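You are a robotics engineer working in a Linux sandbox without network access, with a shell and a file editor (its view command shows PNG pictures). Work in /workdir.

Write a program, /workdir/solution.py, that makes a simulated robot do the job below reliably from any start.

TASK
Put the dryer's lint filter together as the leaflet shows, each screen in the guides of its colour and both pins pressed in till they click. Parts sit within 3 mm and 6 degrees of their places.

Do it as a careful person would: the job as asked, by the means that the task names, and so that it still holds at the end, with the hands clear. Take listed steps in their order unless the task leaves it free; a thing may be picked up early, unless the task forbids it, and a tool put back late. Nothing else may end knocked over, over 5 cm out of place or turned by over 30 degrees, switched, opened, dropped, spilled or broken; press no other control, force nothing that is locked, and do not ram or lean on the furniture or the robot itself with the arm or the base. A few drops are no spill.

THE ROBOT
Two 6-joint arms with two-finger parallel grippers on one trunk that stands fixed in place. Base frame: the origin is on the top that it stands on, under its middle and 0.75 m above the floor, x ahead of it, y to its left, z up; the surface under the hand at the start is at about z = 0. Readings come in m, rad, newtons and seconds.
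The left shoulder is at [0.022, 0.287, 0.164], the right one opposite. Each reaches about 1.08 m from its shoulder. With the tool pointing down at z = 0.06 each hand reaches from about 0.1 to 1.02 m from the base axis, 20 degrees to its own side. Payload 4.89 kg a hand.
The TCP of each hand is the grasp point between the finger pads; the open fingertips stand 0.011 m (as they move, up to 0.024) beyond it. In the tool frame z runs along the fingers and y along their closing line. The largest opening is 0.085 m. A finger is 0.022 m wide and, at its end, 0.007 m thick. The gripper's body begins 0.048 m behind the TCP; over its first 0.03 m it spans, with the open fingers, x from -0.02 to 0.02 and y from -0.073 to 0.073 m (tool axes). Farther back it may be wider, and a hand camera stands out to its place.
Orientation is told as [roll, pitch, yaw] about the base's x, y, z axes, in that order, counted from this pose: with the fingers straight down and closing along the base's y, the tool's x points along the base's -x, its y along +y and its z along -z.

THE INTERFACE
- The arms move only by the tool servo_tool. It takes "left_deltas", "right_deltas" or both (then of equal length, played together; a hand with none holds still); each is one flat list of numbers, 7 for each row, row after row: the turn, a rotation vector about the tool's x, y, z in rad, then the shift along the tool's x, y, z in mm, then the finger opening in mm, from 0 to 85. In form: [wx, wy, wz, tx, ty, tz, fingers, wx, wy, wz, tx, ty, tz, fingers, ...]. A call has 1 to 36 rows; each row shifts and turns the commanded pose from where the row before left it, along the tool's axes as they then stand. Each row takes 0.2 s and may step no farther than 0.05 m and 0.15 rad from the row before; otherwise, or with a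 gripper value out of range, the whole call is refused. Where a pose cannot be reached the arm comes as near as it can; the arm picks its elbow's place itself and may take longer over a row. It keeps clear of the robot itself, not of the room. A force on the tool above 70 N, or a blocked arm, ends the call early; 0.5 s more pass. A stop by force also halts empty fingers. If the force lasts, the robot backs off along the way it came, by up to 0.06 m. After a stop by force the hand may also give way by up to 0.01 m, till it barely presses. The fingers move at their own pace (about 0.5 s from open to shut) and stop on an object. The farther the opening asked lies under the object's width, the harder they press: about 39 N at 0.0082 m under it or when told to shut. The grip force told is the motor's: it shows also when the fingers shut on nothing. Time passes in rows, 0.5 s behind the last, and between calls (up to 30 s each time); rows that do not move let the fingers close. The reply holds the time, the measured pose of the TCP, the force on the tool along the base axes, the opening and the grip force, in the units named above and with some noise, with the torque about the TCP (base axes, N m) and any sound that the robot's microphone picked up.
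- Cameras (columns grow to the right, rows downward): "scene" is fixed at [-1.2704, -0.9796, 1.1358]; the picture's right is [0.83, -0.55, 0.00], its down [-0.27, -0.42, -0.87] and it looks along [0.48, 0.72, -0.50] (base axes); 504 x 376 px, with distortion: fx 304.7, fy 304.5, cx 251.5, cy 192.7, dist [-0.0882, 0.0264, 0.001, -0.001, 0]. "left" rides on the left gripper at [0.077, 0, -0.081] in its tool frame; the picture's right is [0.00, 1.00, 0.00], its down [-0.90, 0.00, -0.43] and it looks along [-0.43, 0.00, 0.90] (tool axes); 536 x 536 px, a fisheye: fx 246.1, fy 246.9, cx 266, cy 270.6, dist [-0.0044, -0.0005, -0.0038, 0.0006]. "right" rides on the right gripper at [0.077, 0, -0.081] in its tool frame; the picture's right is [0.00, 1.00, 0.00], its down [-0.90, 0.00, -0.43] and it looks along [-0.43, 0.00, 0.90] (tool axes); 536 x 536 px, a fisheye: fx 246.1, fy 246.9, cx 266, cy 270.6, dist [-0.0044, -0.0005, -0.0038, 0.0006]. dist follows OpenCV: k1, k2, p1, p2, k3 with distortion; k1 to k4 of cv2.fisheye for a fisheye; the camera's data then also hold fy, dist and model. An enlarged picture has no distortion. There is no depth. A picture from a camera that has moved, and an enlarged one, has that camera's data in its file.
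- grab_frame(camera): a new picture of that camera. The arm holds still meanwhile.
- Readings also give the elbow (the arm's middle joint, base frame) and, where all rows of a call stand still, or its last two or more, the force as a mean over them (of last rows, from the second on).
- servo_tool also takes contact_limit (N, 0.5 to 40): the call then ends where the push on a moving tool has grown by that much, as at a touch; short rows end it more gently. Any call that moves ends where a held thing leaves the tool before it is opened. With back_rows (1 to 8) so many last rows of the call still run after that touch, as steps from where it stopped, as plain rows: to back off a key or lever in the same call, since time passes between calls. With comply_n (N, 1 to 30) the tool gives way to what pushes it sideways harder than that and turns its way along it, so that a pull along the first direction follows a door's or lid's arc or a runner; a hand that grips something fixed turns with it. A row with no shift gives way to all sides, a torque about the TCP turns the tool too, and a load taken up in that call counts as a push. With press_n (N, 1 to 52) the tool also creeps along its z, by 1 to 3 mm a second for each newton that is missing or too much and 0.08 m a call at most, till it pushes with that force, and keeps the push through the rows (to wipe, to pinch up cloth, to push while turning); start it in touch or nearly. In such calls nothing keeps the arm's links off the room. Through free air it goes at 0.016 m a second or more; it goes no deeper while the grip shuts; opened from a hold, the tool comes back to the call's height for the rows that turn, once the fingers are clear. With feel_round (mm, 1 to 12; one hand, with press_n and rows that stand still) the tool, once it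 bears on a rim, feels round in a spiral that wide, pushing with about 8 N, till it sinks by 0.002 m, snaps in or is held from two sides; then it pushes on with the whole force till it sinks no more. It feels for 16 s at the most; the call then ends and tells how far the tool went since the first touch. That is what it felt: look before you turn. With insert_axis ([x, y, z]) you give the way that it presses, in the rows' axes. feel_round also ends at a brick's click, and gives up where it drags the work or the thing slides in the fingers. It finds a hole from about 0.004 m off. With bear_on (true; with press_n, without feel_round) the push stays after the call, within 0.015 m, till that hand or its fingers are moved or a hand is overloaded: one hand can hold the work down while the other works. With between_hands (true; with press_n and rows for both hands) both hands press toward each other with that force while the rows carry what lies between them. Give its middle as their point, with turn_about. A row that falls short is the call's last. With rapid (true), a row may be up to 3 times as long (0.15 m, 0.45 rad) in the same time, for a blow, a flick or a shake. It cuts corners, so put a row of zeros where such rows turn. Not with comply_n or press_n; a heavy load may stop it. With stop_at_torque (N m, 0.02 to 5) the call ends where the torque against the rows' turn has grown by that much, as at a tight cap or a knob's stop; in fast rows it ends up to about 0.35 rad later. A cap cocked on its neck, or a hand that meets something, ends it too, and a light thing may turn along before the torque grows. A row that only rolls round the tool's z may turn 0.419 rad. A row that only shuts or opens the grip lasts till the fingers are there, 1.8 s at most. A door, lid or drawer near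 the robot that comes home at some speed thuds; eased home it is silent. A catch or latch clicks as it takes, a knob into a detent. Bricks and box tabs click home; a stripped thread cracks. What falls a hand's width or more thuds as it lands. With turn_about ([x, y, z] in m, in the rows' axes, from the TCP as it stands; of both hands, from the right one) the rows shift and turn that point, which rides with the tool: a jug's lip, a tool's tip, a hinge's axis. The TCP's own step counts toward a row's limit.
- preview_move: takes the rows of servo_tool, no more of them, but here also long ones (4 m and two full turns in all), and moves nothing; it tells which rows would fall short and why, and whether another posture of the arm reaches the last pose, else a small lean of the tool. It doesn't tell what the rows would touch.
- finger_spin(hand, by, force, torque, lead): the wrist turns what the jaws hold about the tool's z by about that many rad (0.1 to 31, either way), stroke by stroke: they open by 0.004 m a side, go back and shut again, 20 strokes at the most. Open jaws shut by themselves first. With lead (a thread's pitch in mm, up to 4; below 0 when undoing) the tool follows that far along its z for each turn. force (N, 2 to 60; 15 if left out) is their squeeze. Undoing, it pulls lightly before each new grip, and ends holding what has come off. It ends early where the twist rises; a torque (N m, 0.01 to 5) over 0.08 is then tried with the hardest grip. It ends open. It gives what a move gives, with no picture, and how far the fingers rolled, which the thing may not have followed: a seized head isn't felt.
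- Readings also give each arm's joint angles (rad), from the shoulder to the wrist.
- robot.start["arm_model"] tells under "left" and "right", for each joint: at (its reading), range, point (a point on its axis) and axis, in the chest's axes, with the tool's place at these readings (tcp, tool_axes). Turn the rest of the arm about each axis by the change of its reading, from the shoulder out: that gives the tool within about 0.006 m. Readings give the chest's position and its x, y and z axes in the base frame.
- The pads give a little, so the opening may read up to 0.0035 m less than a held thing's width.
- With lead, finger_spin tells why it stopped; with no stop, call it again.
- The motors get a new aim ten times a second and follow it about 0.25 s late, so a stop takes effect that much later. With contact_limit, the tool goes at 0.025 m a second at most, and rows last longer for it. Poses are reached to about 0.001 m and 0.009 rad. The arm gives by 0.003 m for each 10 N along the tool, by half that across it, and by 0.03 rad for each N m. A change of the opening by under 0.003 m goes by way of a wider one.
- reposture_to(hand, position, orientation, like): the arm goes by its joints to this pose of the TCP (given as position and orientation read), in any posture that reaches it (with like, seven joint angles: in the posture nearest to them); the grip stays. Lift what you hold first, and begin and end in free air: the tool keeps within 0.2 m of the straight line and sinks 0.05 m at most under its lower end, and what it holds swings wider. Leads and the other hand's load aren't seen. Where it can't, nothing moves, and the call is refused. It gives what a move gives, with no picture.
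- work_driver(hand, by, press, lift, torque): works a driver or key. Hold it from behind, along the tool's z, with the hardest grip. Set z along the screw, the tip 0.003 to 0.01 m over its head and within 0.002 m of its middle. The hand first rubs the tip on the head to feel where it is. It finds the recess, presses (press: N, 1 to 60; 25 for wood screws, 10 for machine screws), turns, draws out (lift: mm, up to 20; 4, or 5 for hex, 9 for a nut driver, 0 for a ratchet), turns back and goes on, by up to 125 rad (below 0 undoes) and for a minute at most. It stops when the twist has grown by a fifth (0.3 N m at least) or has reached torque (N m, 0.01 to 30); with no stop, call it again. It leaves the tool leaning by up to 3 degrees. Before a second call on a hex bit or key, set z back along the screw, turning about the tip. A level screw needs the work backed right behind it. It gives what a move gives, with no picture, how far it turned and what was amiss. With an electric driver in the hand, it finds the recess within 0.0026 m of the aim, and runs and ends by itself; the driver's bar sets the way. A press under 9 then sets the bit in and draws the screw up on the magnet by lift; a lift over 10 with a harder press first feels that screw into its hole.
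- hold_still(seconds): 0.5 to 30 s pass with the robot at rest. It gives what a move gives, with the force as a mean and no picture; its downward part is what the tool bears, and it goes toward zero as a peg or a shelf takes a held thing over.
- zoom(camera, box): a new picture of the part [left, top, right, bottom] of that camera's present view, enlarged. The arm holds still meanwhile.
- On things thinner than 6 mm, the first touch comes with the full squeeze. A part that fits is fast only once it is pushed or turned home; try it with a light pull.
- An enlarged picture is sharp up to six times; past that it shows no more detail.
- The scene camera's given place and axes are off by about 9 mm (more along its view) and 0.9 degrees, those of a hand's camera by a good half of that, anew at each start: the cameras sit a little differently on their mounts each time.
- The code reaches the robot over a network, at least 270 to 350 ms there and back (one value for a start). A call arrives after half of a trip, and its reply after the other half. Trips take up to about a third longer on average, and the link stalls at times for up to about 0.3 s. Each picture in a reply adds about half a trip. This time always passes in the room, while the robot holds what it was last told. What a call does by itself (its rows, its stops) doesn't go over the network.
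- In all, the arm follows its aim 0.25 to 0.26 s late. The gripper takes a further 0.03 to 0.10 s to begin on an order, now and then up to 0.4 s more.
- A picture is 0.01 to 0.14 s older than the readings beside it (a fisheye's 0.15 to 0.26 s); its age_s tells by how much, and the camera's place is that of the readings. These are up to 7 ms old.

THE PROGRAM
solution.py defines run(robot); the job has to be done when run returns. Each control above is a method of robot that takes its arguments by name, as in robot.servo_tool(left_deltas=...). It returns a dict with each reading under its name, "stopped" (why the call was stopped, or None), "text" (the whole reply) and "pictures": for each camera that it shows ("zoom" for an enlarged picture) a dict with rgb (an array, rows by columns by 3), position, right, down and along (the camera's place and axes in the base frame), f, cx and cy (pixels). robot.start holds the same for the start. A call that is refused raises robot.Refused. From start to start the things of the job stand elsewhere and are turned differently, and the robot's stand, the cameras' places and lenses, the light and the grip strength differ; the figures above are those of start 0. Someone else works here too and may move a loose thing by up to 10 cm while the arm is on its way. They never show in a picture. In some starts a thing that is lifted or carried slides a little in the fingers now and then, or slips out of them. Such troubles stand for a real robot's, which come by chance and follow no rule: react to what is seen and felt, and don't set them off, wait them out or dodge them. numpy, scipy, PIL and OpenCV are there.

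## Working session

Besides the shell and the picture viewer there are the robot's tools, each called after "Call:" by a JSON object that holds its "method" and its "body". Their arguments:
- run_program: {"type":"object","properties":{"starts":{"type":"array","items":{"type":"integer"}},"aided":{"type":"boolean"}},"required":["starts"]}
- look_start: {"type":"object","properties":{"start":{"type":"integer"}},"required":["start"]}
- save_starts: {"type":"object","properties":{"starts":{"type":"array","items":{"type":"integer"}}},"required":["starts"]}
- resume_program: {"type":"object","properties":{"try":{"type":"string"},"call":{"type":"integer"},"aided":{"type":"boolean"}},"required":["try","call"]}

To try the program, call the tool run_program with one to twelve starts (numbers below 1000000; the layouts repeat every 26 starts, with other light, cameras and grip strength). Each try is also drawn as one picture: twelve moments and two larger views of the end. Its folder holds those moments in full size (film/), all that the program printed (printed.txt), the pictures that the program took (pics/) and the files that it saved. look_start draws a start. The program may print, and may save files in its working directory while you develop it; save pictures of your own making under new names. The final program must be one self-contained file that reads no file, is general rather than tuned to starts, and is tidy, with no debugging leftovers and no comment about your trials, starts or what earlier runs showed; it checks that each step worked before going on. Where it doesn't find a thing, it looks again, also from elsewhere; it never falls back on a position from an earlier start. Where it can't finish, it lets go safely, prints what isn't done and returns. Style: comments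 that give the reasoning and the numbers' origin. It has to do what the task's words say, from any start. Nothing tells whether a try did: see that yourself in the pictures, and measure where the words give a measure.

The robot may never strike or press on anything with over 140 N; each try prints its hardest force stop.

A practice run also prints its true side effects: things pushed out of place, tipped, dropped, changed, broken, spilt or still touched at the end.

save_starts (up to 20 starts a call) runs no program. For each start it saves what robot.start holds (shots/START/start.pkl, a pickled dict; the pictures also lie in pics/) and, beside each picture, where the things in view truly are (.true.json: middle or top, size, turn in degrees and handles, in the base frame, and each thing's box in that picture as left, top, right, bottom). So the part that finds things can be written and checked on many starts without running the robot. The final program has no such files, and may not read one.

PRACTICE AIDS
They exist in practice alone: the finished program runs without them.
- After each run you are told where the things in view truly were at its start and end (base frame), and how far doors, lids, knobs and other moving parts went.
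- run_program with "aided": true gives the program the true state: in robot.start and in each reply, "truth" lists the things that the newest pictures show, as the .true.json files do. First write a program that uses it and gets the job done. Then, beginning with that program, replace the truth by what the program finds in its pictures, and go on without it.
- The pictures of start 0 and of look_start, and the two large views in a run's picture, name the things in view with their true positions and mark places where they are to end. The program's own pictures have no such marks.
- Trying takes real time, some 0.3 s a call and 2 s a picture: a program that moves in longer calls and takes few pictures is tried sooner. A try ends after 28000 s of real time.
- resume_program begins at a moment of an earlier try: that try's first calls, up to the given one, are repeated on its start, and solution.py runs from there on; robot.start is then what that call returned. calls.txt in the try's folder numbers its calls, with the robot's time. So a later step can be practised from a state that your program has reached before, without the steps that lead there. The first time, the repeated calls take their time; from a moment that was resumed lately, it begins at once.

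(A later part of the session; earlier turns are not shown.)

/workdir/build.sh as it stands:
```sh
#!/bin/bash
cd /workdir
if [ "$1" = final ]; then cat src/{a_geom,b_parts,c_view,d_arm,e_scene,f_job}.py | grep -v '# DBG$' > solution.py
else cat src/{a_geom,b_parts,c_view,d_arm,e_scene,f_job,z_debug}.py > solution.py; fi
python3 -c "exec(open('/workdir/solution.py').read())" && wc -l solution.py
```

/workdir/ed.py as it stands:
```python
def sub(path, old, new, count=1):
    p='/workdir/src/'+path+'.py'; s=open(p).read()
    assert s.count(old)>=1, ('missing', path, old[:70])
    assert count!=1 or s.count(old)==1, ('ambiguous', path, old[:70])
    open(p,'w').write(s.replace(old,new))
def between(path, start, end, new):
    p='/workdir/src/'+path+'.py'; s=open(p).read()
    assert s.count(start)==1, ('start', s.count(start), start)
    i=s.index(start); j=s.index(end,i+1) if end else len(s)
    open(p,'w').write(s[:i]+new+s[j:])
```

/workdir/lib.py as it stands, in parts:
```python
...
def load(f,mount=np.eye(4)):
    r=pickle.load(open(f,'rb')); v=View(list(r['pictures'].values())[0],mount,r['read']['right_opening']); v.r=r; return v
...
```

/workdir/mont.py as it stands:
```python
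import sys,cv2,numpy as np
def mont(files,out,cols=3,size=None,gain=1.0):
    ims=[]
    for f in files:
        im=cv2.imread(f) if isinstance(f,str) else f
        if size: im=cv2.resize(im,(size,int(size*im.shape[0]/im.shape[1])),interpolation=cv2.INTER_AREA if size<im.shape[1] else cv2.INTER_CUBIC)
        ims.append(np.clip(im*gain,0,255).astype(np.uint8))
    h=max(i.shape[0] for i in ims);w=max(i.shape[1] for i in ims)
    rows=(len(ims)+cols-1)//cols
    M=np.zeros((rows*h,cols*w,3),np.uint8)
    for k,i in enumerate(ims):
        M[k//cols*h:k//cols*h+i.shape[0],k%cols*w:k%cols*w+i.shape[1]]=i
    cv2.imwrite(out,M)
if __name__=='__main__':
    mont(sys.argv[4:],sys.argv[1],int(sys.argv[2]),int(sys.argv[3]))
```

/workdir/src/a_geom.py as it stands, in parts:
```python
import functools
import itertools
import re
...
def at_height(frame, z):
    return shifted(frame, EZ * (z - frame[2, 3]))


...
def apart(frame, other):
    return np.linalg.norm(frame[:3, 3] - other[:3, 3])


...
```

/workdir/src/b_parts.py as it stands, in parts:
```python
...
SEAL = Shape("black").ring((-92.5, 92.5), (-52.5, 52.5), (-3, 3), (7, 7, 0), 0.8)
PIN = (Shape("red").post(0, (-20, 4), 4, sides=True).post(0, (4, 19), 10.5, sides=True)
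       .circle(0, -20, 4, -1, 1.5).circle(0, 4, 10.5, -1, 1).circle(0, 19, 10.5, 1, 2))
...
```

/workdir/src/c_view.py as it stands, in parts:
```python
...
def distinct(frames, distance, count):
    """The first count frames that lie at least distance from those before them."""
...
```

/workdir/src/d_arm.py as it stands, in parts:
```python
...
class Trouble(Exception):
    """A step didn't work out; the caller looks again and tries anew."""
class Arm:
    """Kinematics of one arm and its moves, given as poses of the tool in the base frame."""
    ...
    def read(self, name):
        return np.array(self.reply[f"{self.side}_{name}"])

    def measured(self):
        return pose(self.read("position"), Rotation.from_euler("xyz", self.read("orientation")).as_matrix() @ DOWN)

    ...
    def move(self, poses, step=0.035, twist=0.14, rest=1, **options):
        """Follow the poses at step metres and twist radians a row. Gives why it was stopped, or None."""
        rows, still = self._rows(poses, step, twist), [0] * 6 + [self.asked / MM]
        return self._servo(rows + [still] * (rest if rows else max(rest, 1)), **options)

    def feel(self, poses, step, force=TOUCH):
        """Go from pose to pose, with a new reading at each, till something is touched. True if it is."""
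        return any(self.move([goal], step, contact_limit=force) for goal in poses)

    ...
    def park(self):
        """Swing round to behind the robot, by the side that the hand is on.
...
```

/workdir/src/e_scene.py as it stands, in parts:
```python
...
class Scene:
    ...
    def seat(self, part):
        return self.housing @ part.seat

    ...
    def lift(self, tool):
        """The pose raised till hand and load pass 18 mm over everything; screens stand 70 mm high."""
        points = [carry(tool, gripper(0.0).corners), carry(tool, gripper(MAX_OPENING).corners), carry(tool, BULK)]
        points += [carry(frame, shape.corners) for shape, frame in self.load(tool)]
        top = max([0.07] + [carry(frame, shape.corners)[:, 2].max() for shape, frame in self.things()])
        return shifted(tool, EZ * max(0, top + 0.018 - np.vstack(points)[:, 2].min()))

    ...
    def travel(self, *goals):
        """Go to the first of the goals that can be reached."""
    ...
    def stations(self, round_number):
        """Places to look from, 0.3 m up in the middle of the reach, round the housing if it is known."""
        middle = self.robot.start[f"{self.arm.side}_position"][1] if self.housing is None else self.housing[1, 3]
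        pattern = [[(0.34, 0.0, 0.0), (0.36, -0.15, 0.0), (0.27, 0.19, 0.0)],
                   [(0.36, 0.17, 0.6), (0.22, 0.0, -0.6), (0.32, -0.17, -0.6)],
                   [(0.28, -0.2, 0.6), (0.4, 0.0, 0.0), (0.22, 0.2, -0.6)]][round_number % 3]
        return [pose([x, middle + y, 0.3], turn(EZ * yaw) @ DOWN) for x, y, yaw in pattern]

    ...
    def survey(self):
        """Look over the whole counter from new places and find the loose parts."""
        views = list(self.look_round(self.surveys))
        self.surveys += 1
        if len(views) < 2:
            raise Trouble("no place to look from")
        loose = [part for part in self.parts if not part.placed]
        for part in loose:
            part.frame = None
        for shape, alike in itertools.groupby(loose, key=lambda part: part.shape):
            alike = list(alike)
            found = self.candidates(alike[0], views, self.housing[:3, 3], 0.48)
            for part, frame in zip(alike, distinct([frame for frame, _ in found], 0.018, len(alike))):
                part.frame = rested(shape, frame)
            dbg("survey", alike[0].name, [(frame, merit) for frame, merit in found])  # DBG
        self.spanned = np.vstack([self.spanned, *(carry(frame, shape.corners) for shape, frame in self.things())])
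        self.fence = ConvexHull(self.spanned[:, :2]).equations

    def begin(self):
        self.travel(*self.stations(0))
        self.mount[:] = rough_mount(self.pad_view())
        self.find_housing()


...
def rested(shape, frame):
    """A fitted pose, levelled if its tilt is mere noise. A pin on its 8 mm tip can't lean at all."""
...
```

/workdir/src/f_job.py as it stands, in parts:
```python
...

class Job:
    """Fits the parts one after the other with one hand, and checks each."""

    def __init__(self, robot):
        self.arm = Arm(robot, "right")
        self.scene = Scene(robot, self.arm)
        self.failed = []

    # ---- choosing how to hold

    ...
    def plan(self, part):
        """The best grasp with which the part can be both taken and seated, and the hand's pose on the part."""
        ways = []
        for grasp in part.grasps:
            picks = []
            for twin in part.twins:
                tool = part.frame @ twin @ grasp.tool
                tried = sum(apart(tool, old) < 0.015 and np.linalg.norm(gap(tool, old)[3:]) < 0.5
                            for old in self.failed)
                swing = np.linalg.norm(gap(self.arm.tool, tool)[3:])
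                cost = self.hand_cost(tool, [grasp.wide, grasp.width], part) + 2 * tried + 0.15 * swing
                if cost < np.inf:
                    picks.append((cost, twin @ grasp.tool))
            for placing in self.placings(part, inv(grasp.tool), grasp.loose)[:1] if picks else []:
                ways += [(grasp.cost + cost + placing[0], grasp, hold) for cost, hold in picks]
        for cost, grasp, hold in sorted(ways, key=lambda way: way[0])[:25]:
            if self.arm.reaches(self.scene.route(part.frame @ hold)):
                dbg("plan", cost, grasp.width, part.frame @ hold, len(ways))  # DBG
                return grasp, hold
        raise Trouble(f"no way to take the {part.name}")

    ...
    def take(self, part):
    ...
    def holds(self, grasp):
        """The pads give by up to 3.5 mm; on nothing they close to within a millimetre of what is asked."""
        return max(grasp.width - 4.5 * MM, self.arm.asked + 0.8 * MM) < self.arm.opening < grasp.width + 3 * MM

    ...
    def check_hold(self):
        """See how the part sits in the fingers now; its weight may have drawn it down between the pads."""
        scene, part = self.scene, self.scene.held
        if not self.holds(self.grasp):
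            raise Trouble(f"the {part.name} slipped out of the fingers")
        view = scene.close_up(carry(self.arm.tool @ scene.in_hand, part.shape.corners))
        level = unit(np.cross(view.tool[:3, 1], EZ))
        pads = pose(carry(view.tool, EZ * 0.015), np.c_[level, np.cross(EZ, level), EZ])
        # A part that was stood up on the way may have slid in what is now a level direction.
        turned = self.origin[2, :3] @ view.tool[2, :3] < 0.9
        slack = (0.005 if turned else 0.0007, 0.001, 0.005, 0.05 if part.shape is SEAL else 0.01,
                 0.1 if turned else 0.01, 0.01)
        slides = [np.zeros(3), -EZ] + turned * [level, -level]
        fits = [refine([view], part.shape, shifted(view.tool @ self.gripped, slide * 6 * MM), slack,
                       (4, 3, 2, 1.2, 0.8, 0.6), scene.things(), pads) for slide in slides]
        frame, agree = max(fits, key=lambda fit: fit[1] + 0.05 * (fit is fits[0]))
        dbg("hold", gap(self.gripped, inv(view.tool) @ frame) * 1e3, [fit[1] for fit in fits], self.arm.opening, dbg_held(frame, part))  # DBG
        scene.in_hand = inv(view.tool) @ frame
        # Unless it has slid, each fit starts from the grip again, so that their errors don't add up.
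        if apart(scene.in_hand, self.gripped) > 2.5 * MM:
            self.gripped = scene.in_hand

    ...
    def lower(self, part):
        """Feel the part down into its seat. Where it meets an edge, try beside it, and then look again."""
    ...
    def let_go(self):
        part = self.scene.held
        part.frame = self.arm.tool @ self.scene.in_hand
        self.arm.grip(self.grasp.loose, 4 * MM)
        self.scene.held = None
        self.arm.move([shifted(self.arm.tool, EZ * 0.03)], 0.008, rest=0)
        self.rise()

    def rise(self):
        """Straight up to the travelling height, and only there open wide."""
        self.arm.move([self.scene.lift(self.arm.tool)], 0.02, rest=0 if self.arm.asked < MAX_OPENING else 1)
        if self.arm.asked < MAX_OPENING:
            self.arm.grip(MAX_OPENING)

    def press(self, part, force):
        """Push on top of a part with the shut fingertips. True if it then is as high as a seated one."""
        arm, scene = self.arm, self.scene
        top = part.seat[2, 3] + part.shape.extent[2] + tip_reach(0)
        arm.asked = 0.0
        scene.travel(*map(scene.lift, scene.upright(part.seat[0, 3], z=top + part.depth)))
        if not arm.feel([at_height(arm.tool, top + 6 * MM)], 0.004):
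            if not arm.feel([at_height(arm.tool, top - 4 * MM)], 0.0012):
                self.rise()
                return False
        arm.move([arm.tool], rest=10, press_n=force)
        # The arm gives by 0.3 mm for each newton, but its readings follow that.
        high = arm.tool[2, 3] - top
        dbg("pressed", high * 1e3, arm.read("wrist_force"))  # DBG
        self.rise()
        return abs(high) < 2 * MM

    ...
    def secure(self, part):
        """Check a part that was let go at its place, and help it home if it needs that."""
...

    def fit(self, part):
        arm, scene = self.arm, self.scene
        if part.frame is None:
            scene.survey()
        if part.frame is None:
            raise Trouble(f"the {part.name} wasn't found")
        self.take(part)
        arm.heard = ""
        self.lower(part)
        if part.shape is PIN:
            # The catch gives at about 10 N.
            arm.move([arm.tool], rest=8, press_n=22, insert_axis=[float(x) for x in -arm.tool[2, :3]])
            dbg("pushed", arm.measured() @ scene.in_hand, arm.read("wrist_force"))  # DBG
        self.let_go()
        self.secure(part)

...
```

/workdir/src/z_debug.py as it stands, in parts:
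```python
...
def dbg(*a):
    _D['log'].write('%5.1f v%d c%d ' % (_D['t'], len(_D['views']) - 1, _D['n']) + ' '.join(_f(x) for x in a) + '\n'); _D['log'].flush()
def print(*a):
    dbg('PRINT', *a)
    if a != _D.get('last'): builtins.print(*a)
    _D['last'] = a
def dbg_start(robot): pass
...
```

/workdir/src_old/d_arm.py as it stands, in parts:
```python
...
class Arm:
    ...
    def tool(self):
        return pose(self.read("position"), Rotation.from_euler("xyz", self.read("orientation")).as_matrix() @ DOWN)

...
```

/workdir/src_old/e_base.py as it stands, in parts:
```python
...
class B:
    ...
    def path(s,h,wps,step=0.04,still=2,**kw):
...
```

```bash
cd /workdir && cat ed.py lg.sh show.py lib.py; cat lay.txt | head -60; ls runs | tail -8; python3 - <<'E'
import pickle,glob,os
import numpy as np
for d in sorted(glob.glob('shots/*'),key=lambda s:int(os.path.basename(s))):
    s=pickle.load(open(d+'/start.pkl','rb'))
    print(os.path.basename(d), s['right_position'], s['right_joint angles'], s['left_position'])
E
```

```text
def sub(path, old, new, count=1):
    p='/workdir/src/'+path+'.py'; s=open(p).read()
    assert s.count(old)>=1, ('missing', path, old[:70])
    assert count!=1 or s.count(old)==1, ('ambiguous', path, old[:70])
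    open(p,'w').write(s.replace(old,new))
def between(path, start, end, new):
    p='/workdir/src/'+path+'.py'; s=open(p).read()
    assert s.count(start)==1, ('start', s.count(start), start)
    i=s.index(start); j=s.index(end,i+1) if end else len(s)
    open(p,'w').write(s[:i]+new+s[j:])
#!/bin/bash
sed 's/reply stopped in row/stop row/; s/(right hand): the force on the tool changed.*the tool got//' /workdir/runs/$1/log.txt | grep -Ev "${2:-zzzz}" | cut -c1-${3:-220}
import sys
from lib import *
a=sys.argv[1:];plain='-p' in a;a=[x for x in a if x!='-p']
# usage: run:1,2,3 run2:4 ... [scale] [cols]
specs=[x for x in a if ':' in x];rest=[x for x in a if ':' not in x]
scale=float(rest[0]) if rest else 1.0;ims=[]
for sp in specs:
    run,ids=sp.split(':');D=views(run)
    for i in map(int,ids.split(',')):
        v=V(D[i]);im=cv2.resize((255*(v.rgb[...,::-1]/255)**.7).astype('u1'),None,fx=scale,fy=scale,interpolation=cv2.INTER_CUBIC)
        for n,(T,q,oth,_) in ({} if plain else v.d['fits']).items():
            m=match_edges(v,SH[n],T,.8e-3,[(SH[a],b) for a,b in oth])
            if not len(m[0]): continue
            for p,a in zip((v.project(m[0])+.5)*scale-.5,edge_equations(m,T[:3,3],.8e-3)[2]): cv2.circle(im,tuple(int(x*16) for x in p),16,(0,255,0) if a else (0,255,255),-1,cv2.LINE_AA,4)
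        cv2.putText(im,run[4:]+':'+str(i),(4,20),0,.6,(0,255,255),2);ims.append(im)
mont(ims,'/workdir/v/a.png',int(rest[1]) if len(rest)>1 else min(3,len(ims)))
import pickle,glob
for f in ('a_geom','b_parts','c_view'): exec(open(f'/workdir/src/{f}.py').read())
np.set_printoptions(precision=4,suppress=True,linewidth=200)
from mont import mont
def load(f,mount=np.eye(4)):
    r=pickle.load(open(f,'rb')); v=View(list(r['pictures'].values())[0],mount,r['read']['right_opening']); v.r=r; return v
def draw(v,items,scale=1.5,others=(),reach=0.8e-3):
    im=cv2.resize((255*(v.rgb[...,::-1]/255)**.7).astype('u1'),None,fx=scale,fy=scale,interpolation=cv2.INTER_CUBIC)
    for sh,T in items:
        m=match_edges(v,sh,T,reach,others)
        if not len(m[0]): continue
        ag=edge_equations(m,T[:3,3],reach)[2]
        for p,a in zip((v.project(m[0])+.5)*scale-.5,ag): cv2.circle(im,tuple(int(x*16) for x in p),20,(0,255,0) if a else (0,0,255),-1,cv2.LINE_AA,4)
    return im
def bundle(groups,build,dims,free,mount=np.eye(4),reaches=(2,1.5,1,.8,.8,.6),fitmount=True,planar=True,verbose=True):
    """groups: list of [views,pose]; fits poses, mount and the named dims"""
    dims=dict(dims)
    for reach in np.array(reaches)*MM:
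        sh=build(**dims); alt=[build(**{**dims,k:dims[k]+1e-4}) for k in free]
        n=6+6*len(groups)+len(free); A=[];b=[];ags=[]
        from scipy.spatial import cKDTree
        tree=cKDTree(sh.edges[:,:3])
        for gi,(views,T) in enumerate(groups):
            for v in views:
                if fitmount: v.mount=mount
                m=match_edges(v,sh,T,reach)
                if not len(m[0]): continue
                rows,side,ag=edge_equations(m,T[:3,3],reach); J=np.zeros((len(side),n))
                J[:,6+6*gi:12+6*gi]=rows
                rc,_,_=edge_equations(m,v.eye,reach); Rt=v.told[:3,:3]
                J[:,:3]=-rc[:,:3]@Rt; J[:,3:6]=-rc[:,3:]@Rt
                idx=tree.query(carry(inv(T),m[0]))[1]
                for k,a in enumerate(alt):
                    if len(a.edges)!=len(sh.edges): continue
                    J[:,6+6*len(groups)+k]=np.sum(rows[:,:3]*((a.edges[idx,:3]-sh.edges[idx,:3])/1e-4@T[:3,:3].T),1)
                A.append(J);b.append(side);ags.append(ag.mean())
        P=np.ones(n)*1.; pb=np.zeros(n)
        if not fitmount: P[:6]=1e9
        if planar:
            for gi in range(len(groups)): P[6+6*gi+(2 if planar==1 else 3):6+6*gi+5]=1e9
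        x=np.linalg.lstsq(np.vstack(A+[np.diag(P)]),np.concatenate(b+[pb]),rcond=1e-14)[0]
        mount=nudged(mount,x[:6])
        for gi,g in enumerate(groups): g[1]=nudged(g[1],x[6+6*gi:12+6*gi])
        for k,name in enumerate(free): dims[name]+=x[6+6*len(groups)+k]
    if fitmount:
        for g in groups:
            for v in g[0]: v.mount=mount
    if verbose: print('agree',np.round(ags,2),'rms',np.sqrt(np.mean(np.concatenate(b)**2)),'mount',gap(np.eye(4),mount),{k:round(float(dims[k]),2) for k in free})
    return mount,dims
import inspect,time
from scipy.spatial import cKDTree
def defaults(f): return {k:p.default for k,p in inspect.signature(f).parameters.items() if k!='colour'}
def multi(groups,models,mounts,free,reaches,tilt=False,verbose=True,fitmount=True):
    """groups: dicts start,model,views,pose(None: tool). models: name->(build,dims). free: list of (model,dim)"""
    S=list(mounts)
    for reach in np.array(reaches)*MM:
        sh={m:b(**d) for m,(b,d) in models.items()}
        alt=[models[m][0](**{**models[m][1],k:models[m][1][k]+1e-4}) for m,k in free]
        o1=6*len(S);o2=o1+6*len(groups);n=o2+len(free);N=np.zeros((n,n));B=np.zeros(n);res=[]
        for gi,g in enumerate(groups):
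            s=sh[g['model']];tree=cKDTree(s.edges[:,:3]);si=S.index(g['start']);g['ag']=[]
            for v in g['views']:
                v.mount=mounts[g['start']];T=v.tool if g['pose'] is None else g['pose']
                r=reach if g['pose'] is not None else min(reach,1e-3)
                m=match_edges(v,s,T,r)
                if not len(m[0]): continue
                rows,side,ag=edge_equations(m,T[:3,3],r);J=np.zeros((len(side),n))
                if g['pose'] is not None: J[:,o1+6*gi:o1+6*gi+6]=rows
                rc=edge_equations(m,v.eye,r)[0];Rt=v.told[:3,:3]
                J[:,6*si:6*si+3]=-rc[:,:3]@Rt;J[:,6*si+3:6*si+6]=-rc[:,3:]@Rt
                idx=tree.query(carry(inv(T),m[0]))[1]
                for k,a in enumerate(alt):
                    if free[k][0]!=g['model'] or len(a.edges)!=len(s.edges): continue
                    J[:,o2+k]=np.sum(rows[:,:3]*((a.edges[idx,:3]-s.edges[idx,:3])/1e-4@T[:3,:3].T),1)
                N+=J.T@J;B+=J.T@side;g['ag'].append(round(ag.mean(),2));res.append(side)
        P=np.ones(n);P[o2:]=4
        if not fitmount: P[:o1]=1e18
        for gi,g in enumerate(groups):
            if not g.get('free'): P[o1+6*gi+2:o1+6*gi+5]=1e18
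        x=np.linalg.solve(N+np.diag(P),B)
        for si,s in enumerate(S): mounts[s]=nudged(mounts[s],x[6*si:6*si+6])
        for gi,g in enumerate(groups):
            if g['pose'] is not None: g['pose']=nudged(g['pose'],x[o1+6*gi:o1+6*gi+6])
        for k,(m,d) in enumerate(free): models[m][1][d]+=x[o2+k]
    for g in groups:
        for v in g['views']: v.mount=mounts[g['start']]
    if verbose:
        print('rms',np.sqrt(np.mean(np.concatenate(res)**2)))
        for g in groups: print(g['start'],g['model'],np.array(g['ag']),gap(np.eye(4),mounts[g['start']] if g['pose'] is None else g['pose']))
        for m in models: print(m,', '.join(f'{k}={models[m][1][k]:.2f}' for mm,k in free if mm==m))
SH={'closed':CLOSED,'housing':HOUSING,'cover':COVER,'blue':FOAM,'black':SEAL,'red':PIN,**{c:screen_shape(c) for c in('orange','green','purple')}}
def views(run):
    out=[]
    for d in pickle.load(open(glob.glob(f'/workdir/runs/{run}/views.pkl')[0],'rb')):
        out.append(d)
    return out
def V(d):
    v=View({**d['picture'],'rgb':cv2.imdecode(d['picture']['rgb'],1)},d['mount'],d['op']);v.d=d;return v
def show(run,ids,scale=1.0,cols=3,plain=False):
    D=views(run);ims=[]
    for i in ids:
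        v=V(D[i]);im=cv2.resize((255*(v.rgb[...,::-1]/255)**.7).astype('u1'),None,fx=scale,fy=scale,interpolation=cv2.INTER_CUBIC)
        for n,(T,q,oth,_) in ({} if plain else v.d['fits']).items():
            m=match_edges(v,SH[n],T,.8e-3,[(SH[a],b) for a,b in oth])
            if not len(m[0]): continue
            for p,a in zip((v.project(m[0])+.5)*scale-.5,edge_equations(m,T[:3,3],.8e-3)[2]): cv2.circle(im,tuple(int(x*16) for x in p),16,(0,255,0) if a else (0,0,255),-1,cv2.LINE_AA,4)
        cv2.putText(im,str(i),(4,20),0,.7,(0,255,255),2);ims.append(im)
    mont(ims,'/workdir/v/a.png',cols)
== 0 L [0.3309, 0.2037, 0.3345] [0.0, -0.002, 0.0] R [0.5468, -0.1249, 0.2904] [0.002, 0.0, 0.0] [0.0001, -0.0, 0.164] [-1.2704 -0.9796  1.1358]
   cream trolley [0.488, 0.525, 0.382] [0.235, 0.376, 0.684] -90.0  [0.04, 0.724] 
   filter cover [0.391, -0.254, 0.032] [0.236, 0.098, 0.047] -90.0  [0.008, 0.055] 
   filter foam block [0.142, 0.272, 0.03] [0.024, 0.078, 0.06] 26.0  [0.0, 0.06] 
   filter foam block [0.383, 0.085, 0.03] [0.024, 0.078, 0.06] -99.0  [0.0, 0.06] 
   filter housing [0.186, 0.017, 0.026] [0.236, 0.108, 0.052] -55.0  [0.0, 0.052] 
   green mesh screen [0.365, 0.308, 0.039] [0.004, 0.078, 0.062] -90.0  [0.008, 0.07] 
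   lint filter fittings board [0.325, -0.254, 0.01] [0.246, 0.25, 0.02] -90.0  [0.0, 0.02] 
   lint filter leaflet [0.56, 0.018, 0.133] [0.42, 0.193, 0.265] -90.0  [0.0, 0.265] 
   lint filter parts board [0.31, 0.253, 0.017] [0.17, 0.22, 0.034] -90.0  [0.0, 0.034] 
   locking pin [0.358, 0.152, 0.02] [0.021, 0.021, 0.04] 55.0  [0.0, 0.04] 
   locking pin [0.38, 0.035, 0.02] [0.021, 0.021, 0.04] -115.0  [0.0, 0.04] 
   orange mesh screen [0.365, 0.198, 0.039] [0.004, 0.078, 0.062] -90.0  [0.008, 0.07] 
   purple mesh screen [0.365, 0.253, 0.039] [0.004, 0.078, 0.062] -90.0  [0.008, 0.07] 
   seal frame [0.261, -0.254, 0.023] [0.185, 0.105, 0.006] -90.0  [0.02, 0.026] 
   trolley castor [0.307, 0.433, 0.028] None None  None {'moves': 'turns', 'axis': [0.0, 0.0, 1.0], 'pivot': [0.311, 0.433, 0.0], 'now': 0.0, 'shut_open': [0.0, 360.0]}
   trolley wheel [0.302, 0.433, 0.015] None None  None {'moves': 'turns', 'axis': [0.0, -1.0, 0.0], 'pivot': [0.302, 0.433, 0.015], 'now': 0.0, 'shut_open': [0.0, 360.0]}
== 1 L [0.2701, 0.279, 0.3509] [0.0, 0.0, 0.0] R [0.4744, -0.0156, 0.2819] [0.0, 0.0, 0.0] [-0.0001, 0.0001, 0.1639] [-0.4204 -0.4952  1.4126]
   cream trolley [0.488, 0.525, 0.382] [0.235, 0.376, 0.684] -90.0  [0.04, 0.724] 
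   filter cover [0.38, -0.246, 0.032] [0.236, 0.098, 0.047] -91.0  [0.008, 0.055] 
   filter foam block [0.077, 0.161, 0.03] [0.024, 0.078, 0.06] 37.0  [0.0, 0.06] 
   filter foam block [0.182, 0.058, 0.03] [0.024, 0.078, 0.06] -162.0  [0.0, 0.06] 
   filter housing [0.319, 0.026, 0.026] [0.236, 0.108, 0.052] -112.0  [0.0, 0.052] 
   green mesh screen [0.388, 0.312, 0.039] [0.004, 0.078, 0.062] -90.0  [0.008, 0.07] 
   lint filter fittings board [0.314, -0.245, 0.01] [0.246, 0.25, 0.02] -91.0  [0.0, 0.02] 
   lint filter leaflet [0.56, 0.018, 0.133] [0.42, 0.193, 0.265] -90.0  [0.0, 0.265] 
   lint filter parts board [0.332, 0.258, 0.017] [0.17, 0.22, 0.034] -90.0  [0.0, 0.034] 
   locking pin [0.181, 0.312, 0.02] [0.021, 0.021, 0.04] -141.0  [0.0, 0.04] 
   locking pin [0.277, 0.189, 0.028] [0.021, 0.021, 0.04] 37.0  [0.008, 0.048] 
   orange mesh screen [0.387, 0.202, 0.039] [0.004, 0.078, 0.062] -90.0  [0.008, 0.07] 
   purple mesh screen [0.387, 0.257, 0.039] [0.004, 0.078, 0.062] -90.0  [0.008, 0.07] 
   seal frame [0.25, -0.245, 0.023] [0.185, 0.105, 0.006] -91.0  [0.02, 0.026] 
   trolley castor [0.307, 0.433, 0.028] None None  None {'moves': 'turns', 'axis': [0.0, 0.0, 1.0], 'pivot': [0.311, 0.433, 0.0], 'now': 0.0, 'shut_open': [0.0, 360.0]}
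   trolley wheel [0.302, 0.433, 0.015] None None  None {'moves': 'turns', 'axis': [0.0, -1.0, 0.0], 'pivot': [0.302, 0.433, 0.015], 'now': 0.0, 'shut_open': [0.0, 360.0]}
== 2 L [0.3448, 0.179, 0.3562] [0.0, 0.0, 0.0] R [0.5487, -0.118, 0.3117] [0.0, 0.0, 0.0] [-0.0, 0.0001, 0.1639] [-1.3692 -0.2446  1.3149]
   cream trolley [0.488, 0.525, 0.382] [0.235, 0.376, 0.684] -90.0  [0.04, 0.724] 
   filter cover [0.376, -0.269, 0.032] [0.236, 0.098, 0.047] -95.0  [0.008, 0.055] 
   filter foam block [0.089, 0.278, 0.03] [0.024, 0.078, 0.06] -84.0  [0.0, 0.06] 
   filter foam block [0.226, 0.121, 0.03] [0.024, 0.078, 0.06] 40.0  [0.0, 0.06] 
   filter housing [0.227, -0.019, 0.026] [0.236, 0.108, 0.052] 167.0  [0.0, 0.052] 
   green mesh screen [0.365, 0.308, 0.039] [0.004, 0.078, 0.062] -90.0  [0.008, 0.07] 
   lint filter fittings board [0.31, -0.264, 0.01] [0.246, 0.25, 0.02] -95.0  [0.0, 0.02] 
   lint filter leaflet [0.561, 0.007, 0.133] [0.42, 0.193, 0.265] -90.0  [0.0, 0.265] 
   lint filter parts board [0.31, 0.253, 0.017] [0.17, 0.22, 0.034] -90.0  [0.0, 0.034] 
   locking pin [0.16, 0.215, 0.02] [0.021, 0.021, 0.04] -16.0  [0.0, 0.04] 
   locking pin [0.351, 0.126, 0.02] [0.021, 0.021, 0.04] 26.0  [0.0, 0.04] 
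   orange mesh screen [0.365, 0.198, 0.039] [0.004, 0.078, 0.062] -90.0  [0.008, 0.07] 
   purple mesh screen [0.365, 0.253, 0.039] [0.004, 0.078, 0.062] -90.0  [0.008, 0.07] 
   seal frame [0.247, -0.259, 0.023] [0.185, 0.105, 0.006] -95.0  [0.02, 0.026] 
   trolley castor [0.307, 0.433, 0.028] None None  None {'moves': 'turns', 'axis': [0.0, 0.0, 1.0], 'pivot': [0.311, 0.433, 0.0], 'now': 0.0, 'shut_open': [0.0, 360.0]}
   trolley wheel [0.302, 0.433, 0.015] None None  None {'moves': 'turns', 'axis': [0.0, -1.0, 0.0], 'pivot': [0.302, 0.433, 0.015], 'now': 0.0, 'shut_open': [0.0, 360.0]}
== 3 L [0.4735, 0.7078, 0.2719] [0.0, 0.0, 0.0] R [0.5463, -0.1287, 0.357] [0.0, 0.0, 0.0] [-0.0001, -0.0001, 0.164] [-1.1478 -0.9621  1.2985]
   cream trolley [0.488, 0.475, 0.382] [0.235, 0.376, 0.684] -90.0  [0.04, 0.724] 
   filter cover [0.375, -0.288, 0.032] [0.236, 0.098, 0.047] -87.0  [0.008, 0.055] 
   filter foam block [0.155, 0.288, 0.012] [0.024, 0.078, 0.06] 131.0 90 [0.0, 0.024] 
   filter foam block [0.502, 0.253, 0.03] [0.024, 0.078, 0.06] 72.0  [0.0, 0.06] 
   filter housing [0.225, -0.029, 0.026] [0.236, 0.108, 0.052] -14.0  [0.0, 0.052] 
   green mesh screen [0.365, 0.258, 0.039] [0.004, 0.078, 0.062] -90.0  [0.008, 0.07] 
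   iron plug [0.738, 0.84, 0.18] [0.036, 0.04, 0.043] -90.0 90 [0.16, 0.2] 
   lint filter leaflet [0.56, -0.032, 0.133] [0.42, 0.193, 0.265] -90.0  [0.0, 0.265] 
011_start0
011_start1
011_start2
011_start4
012_start22
012_start24
012_start3
012_start6
0 [0.5468, -0.1249, 0.2904] [0.307, 0.154, 0.0, 1.55, 1.705, 1.569, 0.307] [0.3309, 0.2037, 0.3345]
1 [0.4744, -0.0156, 0.2819] [0.539, 0.18, 0.0, 1.541, 1.719, 1.571, 0.539] [0.2701, 0.279, 0.3509]
2 [0.5487, -0.118, 0.3117] [0.318, 0.159, 0.0, 1.487, 1.648, 1.571, 0.318] [0.3448, 0.179, 0.3562]
3 [0.5463, -0.1287, 0.357] [0.302, 0.14, 0.0, 1.396, 1.534, 1.571, 0.302] [0.4735, 0.7078, 0.2719]
4 [0.6122, -0.1685, 0.3149] [0.204, 0.239, 0.0, 1.384, 1.623, 1.571, 0.204] [0.3224, 0.2169, 0.3595]
5 [0.5587, -0.0523, 0.3272] [0.417, 0.269, 0.0, 1.314, 1.583, 1.571, 0.417] [0.2858, 0.263, 0.3587]
6 [0.5607, -0.0217, 0.338] [0.461, 0.319, 0.0, 1.218, 1.539, 1.571, 0.461] [0.3, 0.247, 0.27]
7 [0.5511, -0.1053, 0.265] [0.339, 0.195, 0.0, 1.566, 1.761, 1.571, 0.339] [0.296, 0.2514, 0.3246]
8 [0.4632, -0.1046, 0.3618] [0.4, 0.005, 0.0, 1.527, 1.534, 1.571, 0.4] [0.3499, 0.1683, 0.2863]
9 [0.5422, -0.1446, 0.289] [0.276, 0.119, 0.0, 1.593, 1.712, 1.571, 0.276] [0.4738, 0.7076, 0.2719]
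10 [0.6436, -0.241, 0.2697] [0.077, 0.258, 0.0, 1.473, 1.731, 1.571, 0.077] [0.3201, 0.22, 0.3189]
11 [0.5639, -0.1867, 0.3337] [0.19, 0.112, 0.0, 1.487, 1.599, 1.571, 0.19] [0.3522, 0.1639, 0.2905]
12 [0.5385, -0.1569, 0.2801] [0.255, 0.101, 0.0, 1.635, 1.737, 1.571, 0.255] [0.3561, 0.1549, 0.3643]
13 [0.5593, -0.0432, 0.2762] [0.431, 0.291, 0.0, 1.414, 1.707, 1.571, 0.431] [0.3055, 0.2398, 0.3321]
14 [0.561, 0.0126, 0.3159] [0.508, 0.375, 0.0, 1.199, 1.576, 1.571, 0.508] [0.3064, 0.2391, 0.2607]
15 [0.5589, -0.0458, 0.2825] [0.428, 0.286, 0.0, 1.405, 1.691, 1.569, 0.428] [0.2516, 0.2962, 0.2936]
16 [0.5531, -0.094, 0.3072] [0.356, 0.201, 0.0, 1.45, 1.653, 1.569, 0.356] [0.3151, 0.2273, 0.3583]
17 [0.5567, -0.0692, 0.3484] [0.393, 0.241, 0.0, 1.295, 1.536, 1.571, 0.393] [0.3015, 0.245, 0.3602]
18 [0.5222, -0.2053, 0.3574] [0.169, 0.0, 0.0, 1.545, 1.545, 1.571, 0.169] [0.3498, 0.1691, 0.2994]
19 [0.4695, -0.0705, 0.2712] [0.456, 0.086, 0.0, 1.676, 1.761, 1.571, 0.456] [0.3487, 0.322, 0.361]
20 [0.5417, -0.1455, 0.2729] [0.274, 0.124, 0.0, 1.628, 1.754, 1.571, 0.274] [0.3429, 0.1833, 0.3247]
21 [0.5421, -0.1437, 0.3451] [0.276, 0.112, 0.0, 1.457, 1.569, 1.571, 0.276] [0.3354, 0.1957, 0.2946]
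22 [0.6314, -0.1558, 0.2639] [0.218, 0.307, 0.0, 1.426, 1.733, 1.571, 0.218] [0.4736, 0.7076, 0.2722]
23 [0.5554, -0.0786, 0.2979] [0.379, 0.229, 0.0, 1.44, 1.67, 1.569, 0.379] [0.313, 0.2302, 0.3143]
24 [0.6534, -0.282, 0.2718] [0.007, 0.255, 0.0, 1.473, 1.728, 1.571, 0.007] [0.6177, 0.4855, 0.2722]
25 [0.5538, -0.0896, 0.3586] [0.363, 0.208, 0.0, 1.311, 1.518, 1.571, 0.363] [0.3413, 0.3301, 0.2634]
29 [0.5455, -0.13, 0.2798] [0.298, 0.148, 0.0, 1.583, 1.731, 1.571, 0.3] [0.4737, 0.7077, 0.2719]
38 [0.5292, -0.1855, 0.3144] [0.204, 0.038, 0.0, 1.614, 1.655, 1.569, 0.206] [0.3375, 0.1924, 0.3644]
41 [0.5603, -0.0228, 0.3047] [0.459, 0.318, 0.0, 1.306, 1.625, 1.569, 0.461] [0.287, 0.2616, 0.2568]
45 [0.4747, -0.0044, 0.2576] [0.557, 0.208, 0.0, 1.569, 1.778, 1.571, 0.557] [0.3475, 0.323, 0.3497]
48 [0.5553, -0.0775, 0.3103] [0.38, 0.227, 0.0, 1.41, 1.639, 1.569, 0.38] [0.4736, 0.7075, 0.2719]
50 [0.6534, -0.2818, 0.272] [0.007, 0.255, 0.0, 1.473, 1.728, 1.571, 0.007] [0.6176, 0.4856, 0.272]
777 [0.5543, -0.0865, 0.2992] [0.367, 0.215, 0.0, 1.454, 1.67, 1.569, 0.367] [0.2965, 0.2511, 0.3586]
888 [0.5467, -0.1258, 0.3163] [0.305, 0.145, 0.0, 1.492, 1.637, 1.571, 0.305] [0.3289, 0.207, 0.2759]
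999 [0.5263, -0.1944, 0.2536] [0.188, 0.045, 0.0, 1.765, 1.81, 1.571, 0.188] [0.3182, 0.2229, 0.3149]
1012 [0.6533, -0.2819, 0.272] [0.007, 0.255, 0.0, 1.473, 1.728, 1.571, 0.007] [0.6175, 0.4856, 0.2719]
2024 [0.5431, -0.1411, 0.2816] [0.281, 0.127, 0.0, 1.6, 1.73, 1.571, 0.281] [0.3033, 0.2427, 0.2728]
3003 [0.561, -0.0155, 0.33] [0.469, 0.33, 0.0, 1.227, 1.557, 1.571, 0.469] [0.2899, 0.2584, 0.3219]
4015 [0.5923, -0.2092, 0.3107] [0.141, 0.155, 0.0, 1.494, 1.649, 1.571, 0.141] [0.3387, 0.1903, 0.3633]
5019 [0.5604, -0.0194, 0.3043] [0.464, 0.323, 0.0, 1.3, 1.625, 1.569, 0.464] [0.2533, 0.2946, 0.2894]
6022 [0.5307, -0.1819, 0.3313] [0.211, 0.044, 0.0, 1.566, 1.609, 1.571, 0.211] [0.3485, 0.1719, 0.3596]
12345 [0.4674, -0.0841, 0.3479] [0.433, 0.044, 0.0, 1.524, 1.567, 1.571, 0.433] [0.3328, 0.2008, 0.2857]
```

```bash
cd /workdir && grep -E "^==|leaflet|housing" lay.txt | cut -c1-150 | sed 's/L \[.*R \[/R [/' | awk '{printf "%s ", substr($0,1,62)} /leaflet/{print ""}'; cat runs/012_start22/calls.txt | head -12 | cut -c1-200; ./lg.sh 012_start22 | head -10;  ./lg.sh 012_start24 | head
```

```text
== 0 R [0.5468, -0.1249, 0.2904] [0.002, 0.0, 0.0] [0.0001, -0    filter housing [0.186, 0.017, 0.026] [0.236, 0.108, 0.052]     lint filter leaflet [0.56, 0.018, 0.133] [0.42, 0.193, 0.26 
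== 1 R [0.4744, -0.0156, 0.2819] [0.0, 0.0, 0.0] [-0.0001, 0.0    filter housing [0.319, 0.026, 0.026] [0.236, 0.108, 0.052]     lint filter leaflet [0.56, 0.018, 0.133] [0.42, 0.193, 0.26 
== 2 R [0.5487, -0.118, 0.3117] [0.0, 0.0, 0.0] [-0.0, 0.0001,    filter housing [0.227, -0.019, 0.026] [0.236, 0.108, 0.052]    lint filter leaflet [0.561, 0.007, 0.133] [0.42, 0.193, 0.2 
== 3 R [0.5463, -0.1287, 0.357] [0.0, 0.0, 0.0] [-0.0001, -0.0    filter housing [0.225, -0.029, 0.026] [0.236, 0.108, 0.052]    lint filter leaflet [0.56, -0.032, 0.133] [0.42, 0.193, 0.2 
== 4 R [0.6122, -0.1685, 0.3149] [0.0, 0.0, 0.0] [0.0001, -0.0    filter housing [0.272, -0.004, 0.026] [0.236, 0.108, 0.052]    lint filter leaflet [0.56, 0.018, 0.133] [0.42, 0.193, 0.26 
== 5 R [0.5587, -0.0523, 0.3272] [0.0, 0.0, 0.0] [0.0002, 0.00    filter housing [0.22, 0.013, 0.026] [0.236, 0.108, 0.052] 4    lint filter leaflet [0.563, 0.011, 0.133] [0.42, 0.193, 0.2 
== 6 R [0.5607, -0.0217, 0.338] [0.0, 0.0, 0.0] [0.0001, -0.00    filter housing [0.29, 0.018, 0.026] [0.236, 0.108, 0.052] -    lint filter leaflet [0.56, 0.018, 0.133] [0.42, 0.193, 0.26 
== 7 R [0.5511, -0.1053, 0.265] [0.002, 0.0, 0.0] [-0.0001, 0.    filter housing [0.22, -0.055, 0.026] [0.236, 0.108, 0.052]     lint filter leaflet [0.56, -0.032, 0.133] [0.42, 0.193, 0.2 
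== 8 R [0.4632, -0.1046, 0.3618] [0.0, 0.0, 0.0] [-0.0001, 0.0    filter housing [0.183, 0.017, 0.026] [0.236, 0.108, 0.052]     lint filter leaflet [0.56, 0.018, 0.133] [0.42, 0.193, 0.26 
== 9 R [0.5422, -0.1446, 0.289] [0.002, 0.0, 0.0] [-0.0001, 0.    filter housing [0.226, -0.045, 0.026] [0.236, 0.108, 0.052]    lint filter leaflet [0.56, -0.032, 0.133] [0.42, 0.193, 0.2 
== 10 R [0.6436, -0.241, 0.2697] [0.0, 0.0, 0.0] [-0.0, -0.0,     filter housing [0.264, 0.001, 0.026] [0.236, 0.108, 0.052]     lint filter leaflet [0.56, 0.018, 0.133] [0.42, 0.193, 0.26 
== 11 R [0.5639, -0.1867, 0.3337] [0.0, 0.0, 0.0] [0.0002, -0.    filter housing [0.282, 0.011, 0.026] [0.236, 0.108, 0.052]     lint filter leaflet [0.56, 0.018, 0.133] [0.42, 0.193, 0.26 
== 12 R [0.5385, -0.1569, 0.2801] [0.0, 0.0, 0.0] [0.0001, 0.0    filter housing [0.31, -0.029, 0.026] [0.236, 0.108, 0.052]     lint filter leaflet [0.56, -0.032, 0.133] [0.42, 0.193, 0.2 
== 13 R [0.5593, -0.0432, 0.2762] [0.002, 0.0, 0.0] [0.0, -0.0    filter housing [0.289, 0.008, 0.026] [0.236, 0.108, 0.052]     lint filter leaflet [0.56, 0.018, 0.133] [0.42, 0.193, 0.26 
== 14 R [0.561, 0.0126, 0.3159] [0.0, -0.002, 0.0] [-0.0002, -    filter housing [0.279, 0.024, 0.026] [0.236, 0.108, 0.052]     lint filter leaflet [0.56, 0.018, 0.133] [0.42, 0.193, 0.26 
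== 15 R [0.5589, -0.0458, 0.2825] [0.002, 0.0, 0.0] [-0.0001,     filter housing [0.271, 0.005, 0.026] [0.236, 0.108, 0.052]     lint filter leaflet [0.56, 0.018, 0.133] [0.42, 0.193, 0.26 
== 16 R [0.5531, -0.094, 0.3072] [0.002, -0.002, -0.002] [0.00    filter housing [0.289, 0.016, 0.026] [0.236, 0.108, 0.052]     lint filter leaflet [0.56, 0.018, 0.133] [0.42, 0.193, 0.26 
== 17 R [0.5567, -0.0692, 0.3484] [0.0, 0.0, 0.0] [0.0001, -0.    filter housing [0.289, 0.033, 0.026] [0.236, 0.108, 0.052]     lint filter leaflet [0.561, 0.016, 0.133] [0.42, 0.193, 0.2 
== 18 R [0.5222, -0.2053, 0.3574] [0.0, 0.0, 0.0] [-0.0, 0.000    filter housing [0.29, 0.018, 0.026] [0.236, 0.108, 0.052] -    lint filter leaflet [0.56, 0.018, 0.133] [0.42, 0.193, 0.26 
== 19 R [0.4695, -0.0705, 0.2712] [0.0, 0.0, 0.0] [0.0, -0.0,     filter housing [0.242, -0.019, 0.026] [0.236, 0.108, 0.052]    lint filter leaflet [0.51, 0.015, 0.133] [0.42, 0.193, 0.26 
== 20 R [0.5417, -0.1455, 0.2729] [0.0, 0.0, 0.0] [0.0002, -0.    filter housing [0.312, -0.044, 0.026] [0.236, 0.108, 0.052]    lint filter leaflet [0.56, 0.018, 0.133] [0.42, 0.193, 0.26 
== 21 R [0.5421, -0.1437, 0.3451] [0.0, 0.0, 0.0] [0.0001, 0.0    filter housing [0.32, 0.026, 0.026] [0.236, 0.108, 0.052] -    lint filter leaflet [0.56, 0.018, 0.133] [0.42, 0.193, 0.26 
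== 22 R [0.6314, -0.1558, 0.2639] [0.0, 0.0, 0.0] [0.0002, -0.    filter housing [0.281, -0.065, 0.026] [0.236, 0.108, 0.052]    lint filter leaflet [0.56, -0.032, 0.133] [0.42, 0.193, 0.2 
== 23 R [0.5554, -0.0786, 0.2979] [0.001, 0.0, -0.002] [-0.0,     filter housing [0.21, -0.035, 0.026] [0.236, 0.108, 0.052]     lint filter leaflet [0.56, 0.018, 0.133] [0.42, 0.193, 0.26 
== 24 R [0.6534, -0.282, 0.2718] [0.0, 0.0, 0.0] [0.0, -0.0001    filter housing [0.278, -0.376, 0.026] [0.236, 0.108, 0.052]    lint filter leaflet [0.56, -0.382, 0.133] [0.42, 0.193, 0.2 
== 25 R [0.5538, -0.0896, 0.3586] [0.0, 0.0, 0.0] [-0.0, 0.000    filter housing [0.274, 0.016, 0.026] [0.236, 0.108, 0.052]     lint filter leaflet [0.56, 0.018, 0.133] [0.42, 0.193, 0.26 
1 6.9 s servo_tool
2 7.2 s preview_move
3 10.4 s servo_tool
4 10.7 s zoom
5 11.5 s preview_move
6 11.8 s preview_move
7 13.2 s servo_tool
8 13.5 s grab_frame
9 14.9 s zoom
10 15.7 s preview_move
11 16.0 s preview_move
12 18.4 s servo_tool
 13.2 v2 c9 find_housing <257.0 -305.2 -1.3|-0.3 -0.0 94.6> 0.33
 18.4 v4 c14 find_housing <257.5 -316.3 -1.9|0.1 -0.1 96.3> 0.359
 24.6 v6 c19 find_housing <242.3 -235.0 0.3|0.0 0.1 98.2> 0.282
 29.6 v8 c24 find_housing <326.5 209.9 -0.5|-1.6 0.3 2.5> 0.325
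 35.4 v10 c29 find_housing <195.3 -5.0 -0.1|0.1 -0.2 105.4> 0.391
 40.5 v12 c34 find_housing <250.5 -309.7 0.1|-0.4 0.0 94.6> 0.393
 40.5 v12 c34 Traceback (most recent call last):
  File "solution.py", line 1556, in run
    try: _run(_Robot(robot))
         ~~~~^^^^^^^^^^^^^^^
 15.8 v2 c10 find_housing <340.3 -222.2 -0.8|0.0 0.2 10.7> 0.253
 21.4 v4 c15 find_housing <309.2 -143.8 0.5|-0.5 -0.1 0.0> 0.379
 28.2 v6 c20 find_housing <306.7 -109.8 -0.5|-0.3 0.1 2.5> 0.354
 33.7 v8 c25 find_housing <530.8 -369.9 -2.3|0.9 -0.2 104.2> 0.351
 40.0 v10 c30 find_housing <305.5 -116.6 -1.8|-0.3 -0.1 4.5> 0.343
 45.4 v12 c35 find_housing <318.8 -139.7 -0.7|0.6 0.3 1.6> 0.411
 45.4 v12 c35 Traceback (most recent call last):
  File "solution.py", line 1556, in run
    try: _run(_Robot(robot))
         ~~~~^^^^^^^^^^^^^^^
```

```bash
cd /workdir && python3 - <<'E'
from ed import *
sub('a_geom','import functools\n','import contextlib\nimport functools\n')
sub('f_job',"+ turned * [level, -level]","+ ([level, -level] if turned else [])")
sub('f_job',"""        self.failed = []

""","""        # Poses at which taking didn't work, so that the next try is another.
        self.failed = []
        # Of the held part: its grasp, the hand's pose when it was taken, and how it sat in the hand then.
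        self.grasp = self.origin = self.gripped = None

""")
sub('f_job',"""        # The arm gives by 0.3 mm for each newton, but its readings follow that.
""","")
sub('e_scene',"""    def begin(self):
        self.travel(*self.stations(0))
""","""    def begin(self):
        # The hand may start behind the top of the leaflet, which stands 0.27 m high.
        self.arm.move([at_height(self.arm.tool, 0.36)], 0.02)
        self.travel(*self.stations(0))
""")
sub('e_scene',"""            for part, frame in zip(alike, distinct([frame for frame, _ in found], 0.018, len(alike))):
                part.frame = rested(shape, frame)
""","""            frames = distinct([frame for frame, _ in found], 0.018, len(alike))
            for part, frame in zip(alike, sorted(frames, key=lambda frame: apart(frame, self.seat(alike[0])))):
                part.frame = rested(shape, frame)
""")
between('f_job',"    def fit(self, part):",None,'''    def entered(self, part):
        """Whether a loose part stands in the mouth of its seat, as after a slip on the way in."""
        error = part.error(part.frame, self.scene.seat(part))
        play, lean = (0.012, 0.25) if part.shape is SEAL else (0.003, 0.1)
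        return np.linalg.norm(error[:2]) < play and np.linalg.norm(error[3:5]) < lean and -error[2] < 0.7 * part.depth

    def fit(self, part):
        arm, scene = self.arm, self.scene
        if scene.housing is None:
            scene.begin()
        if part.frame is None:
            scene.survey()
            if part.frame is None:
                raise Trouble(f"the {part.name} wasn't found")
            if self.entered(part):
                return self.secure(part)
        self.take(part)
        arm.heard = ""
        self.lower(part)
        if part.shape is PIN:
            # The catch gives at about 10 N.
            arm.move([arm.tool], rest=8, press_n=22, insert_axis=[float(x) for x in -arm.tool[2, :3]])
            dbg("pushed", arm.measured() @ scene.in_hand, arm.read("wrist_force"))  # DBG
        self.let_go()
        return self.secure(part)

    def recover(self):
        """After trouble: set down what is still held, where it came from if that can be, and bring the hand up."""
        arm, scene = self.arm, self.scene
        if scene.held and self.holds(self.grasp):
            with contextlib.suppress(Trouble):
                scene.travel(scene.lift(self.origin))
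            arm.feel([at_height(arm.tool, self.origin[2, 3])], 0.003)
            self.let_go()
        elif scene.held:
            scene.held.frame, scene.held = None, None
        self.rise()

    def work(self):
        """Gives the parts that aren't in. A later part would shut an earlier one out, so none is skipped."""
        waiting, setbacks = list(self.scene.parts), 0
        while waiting and setbacks < MAX_SETBACKS:
            try:
                self.fit(waiting[0])
                waiting, setbacks = waiting[1:], 0
            except (Trouble, self.arm.robot.Refused) as trouble:
                print(f"{trouble}; looking again")
                setbacks += 1
                self.recover()
        self.arm.move([at_height(self.arm.tool, max(self.arm.tool[2, 3], 0.22))])
        return waiting


def run(robot):
    dbg_start(robot)  # DBG
    job = Job(robot)
    if Arm(robot, "left").park():
        print("the left arm was stopped on its way aside")
    missing = [part.name for part in job.work()]
    print(f"not fitted: {', '.join(missing)}" if missing else "the filter is together")
''')
sub('f_job','''class Job:
''','''# Setbacks in a row before a part is given up: enough to look twice from each set of places.
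MAX_SETBACKS = 8


class Job:
''')
sub('f_job','''        raise Trouble(f"no way to take the {part.name}")''','''        part.frame = None
        raise Trouble(f"no way to take the {part.name}")''')
E
./build.sh
```

```text
1584 solution.py
```

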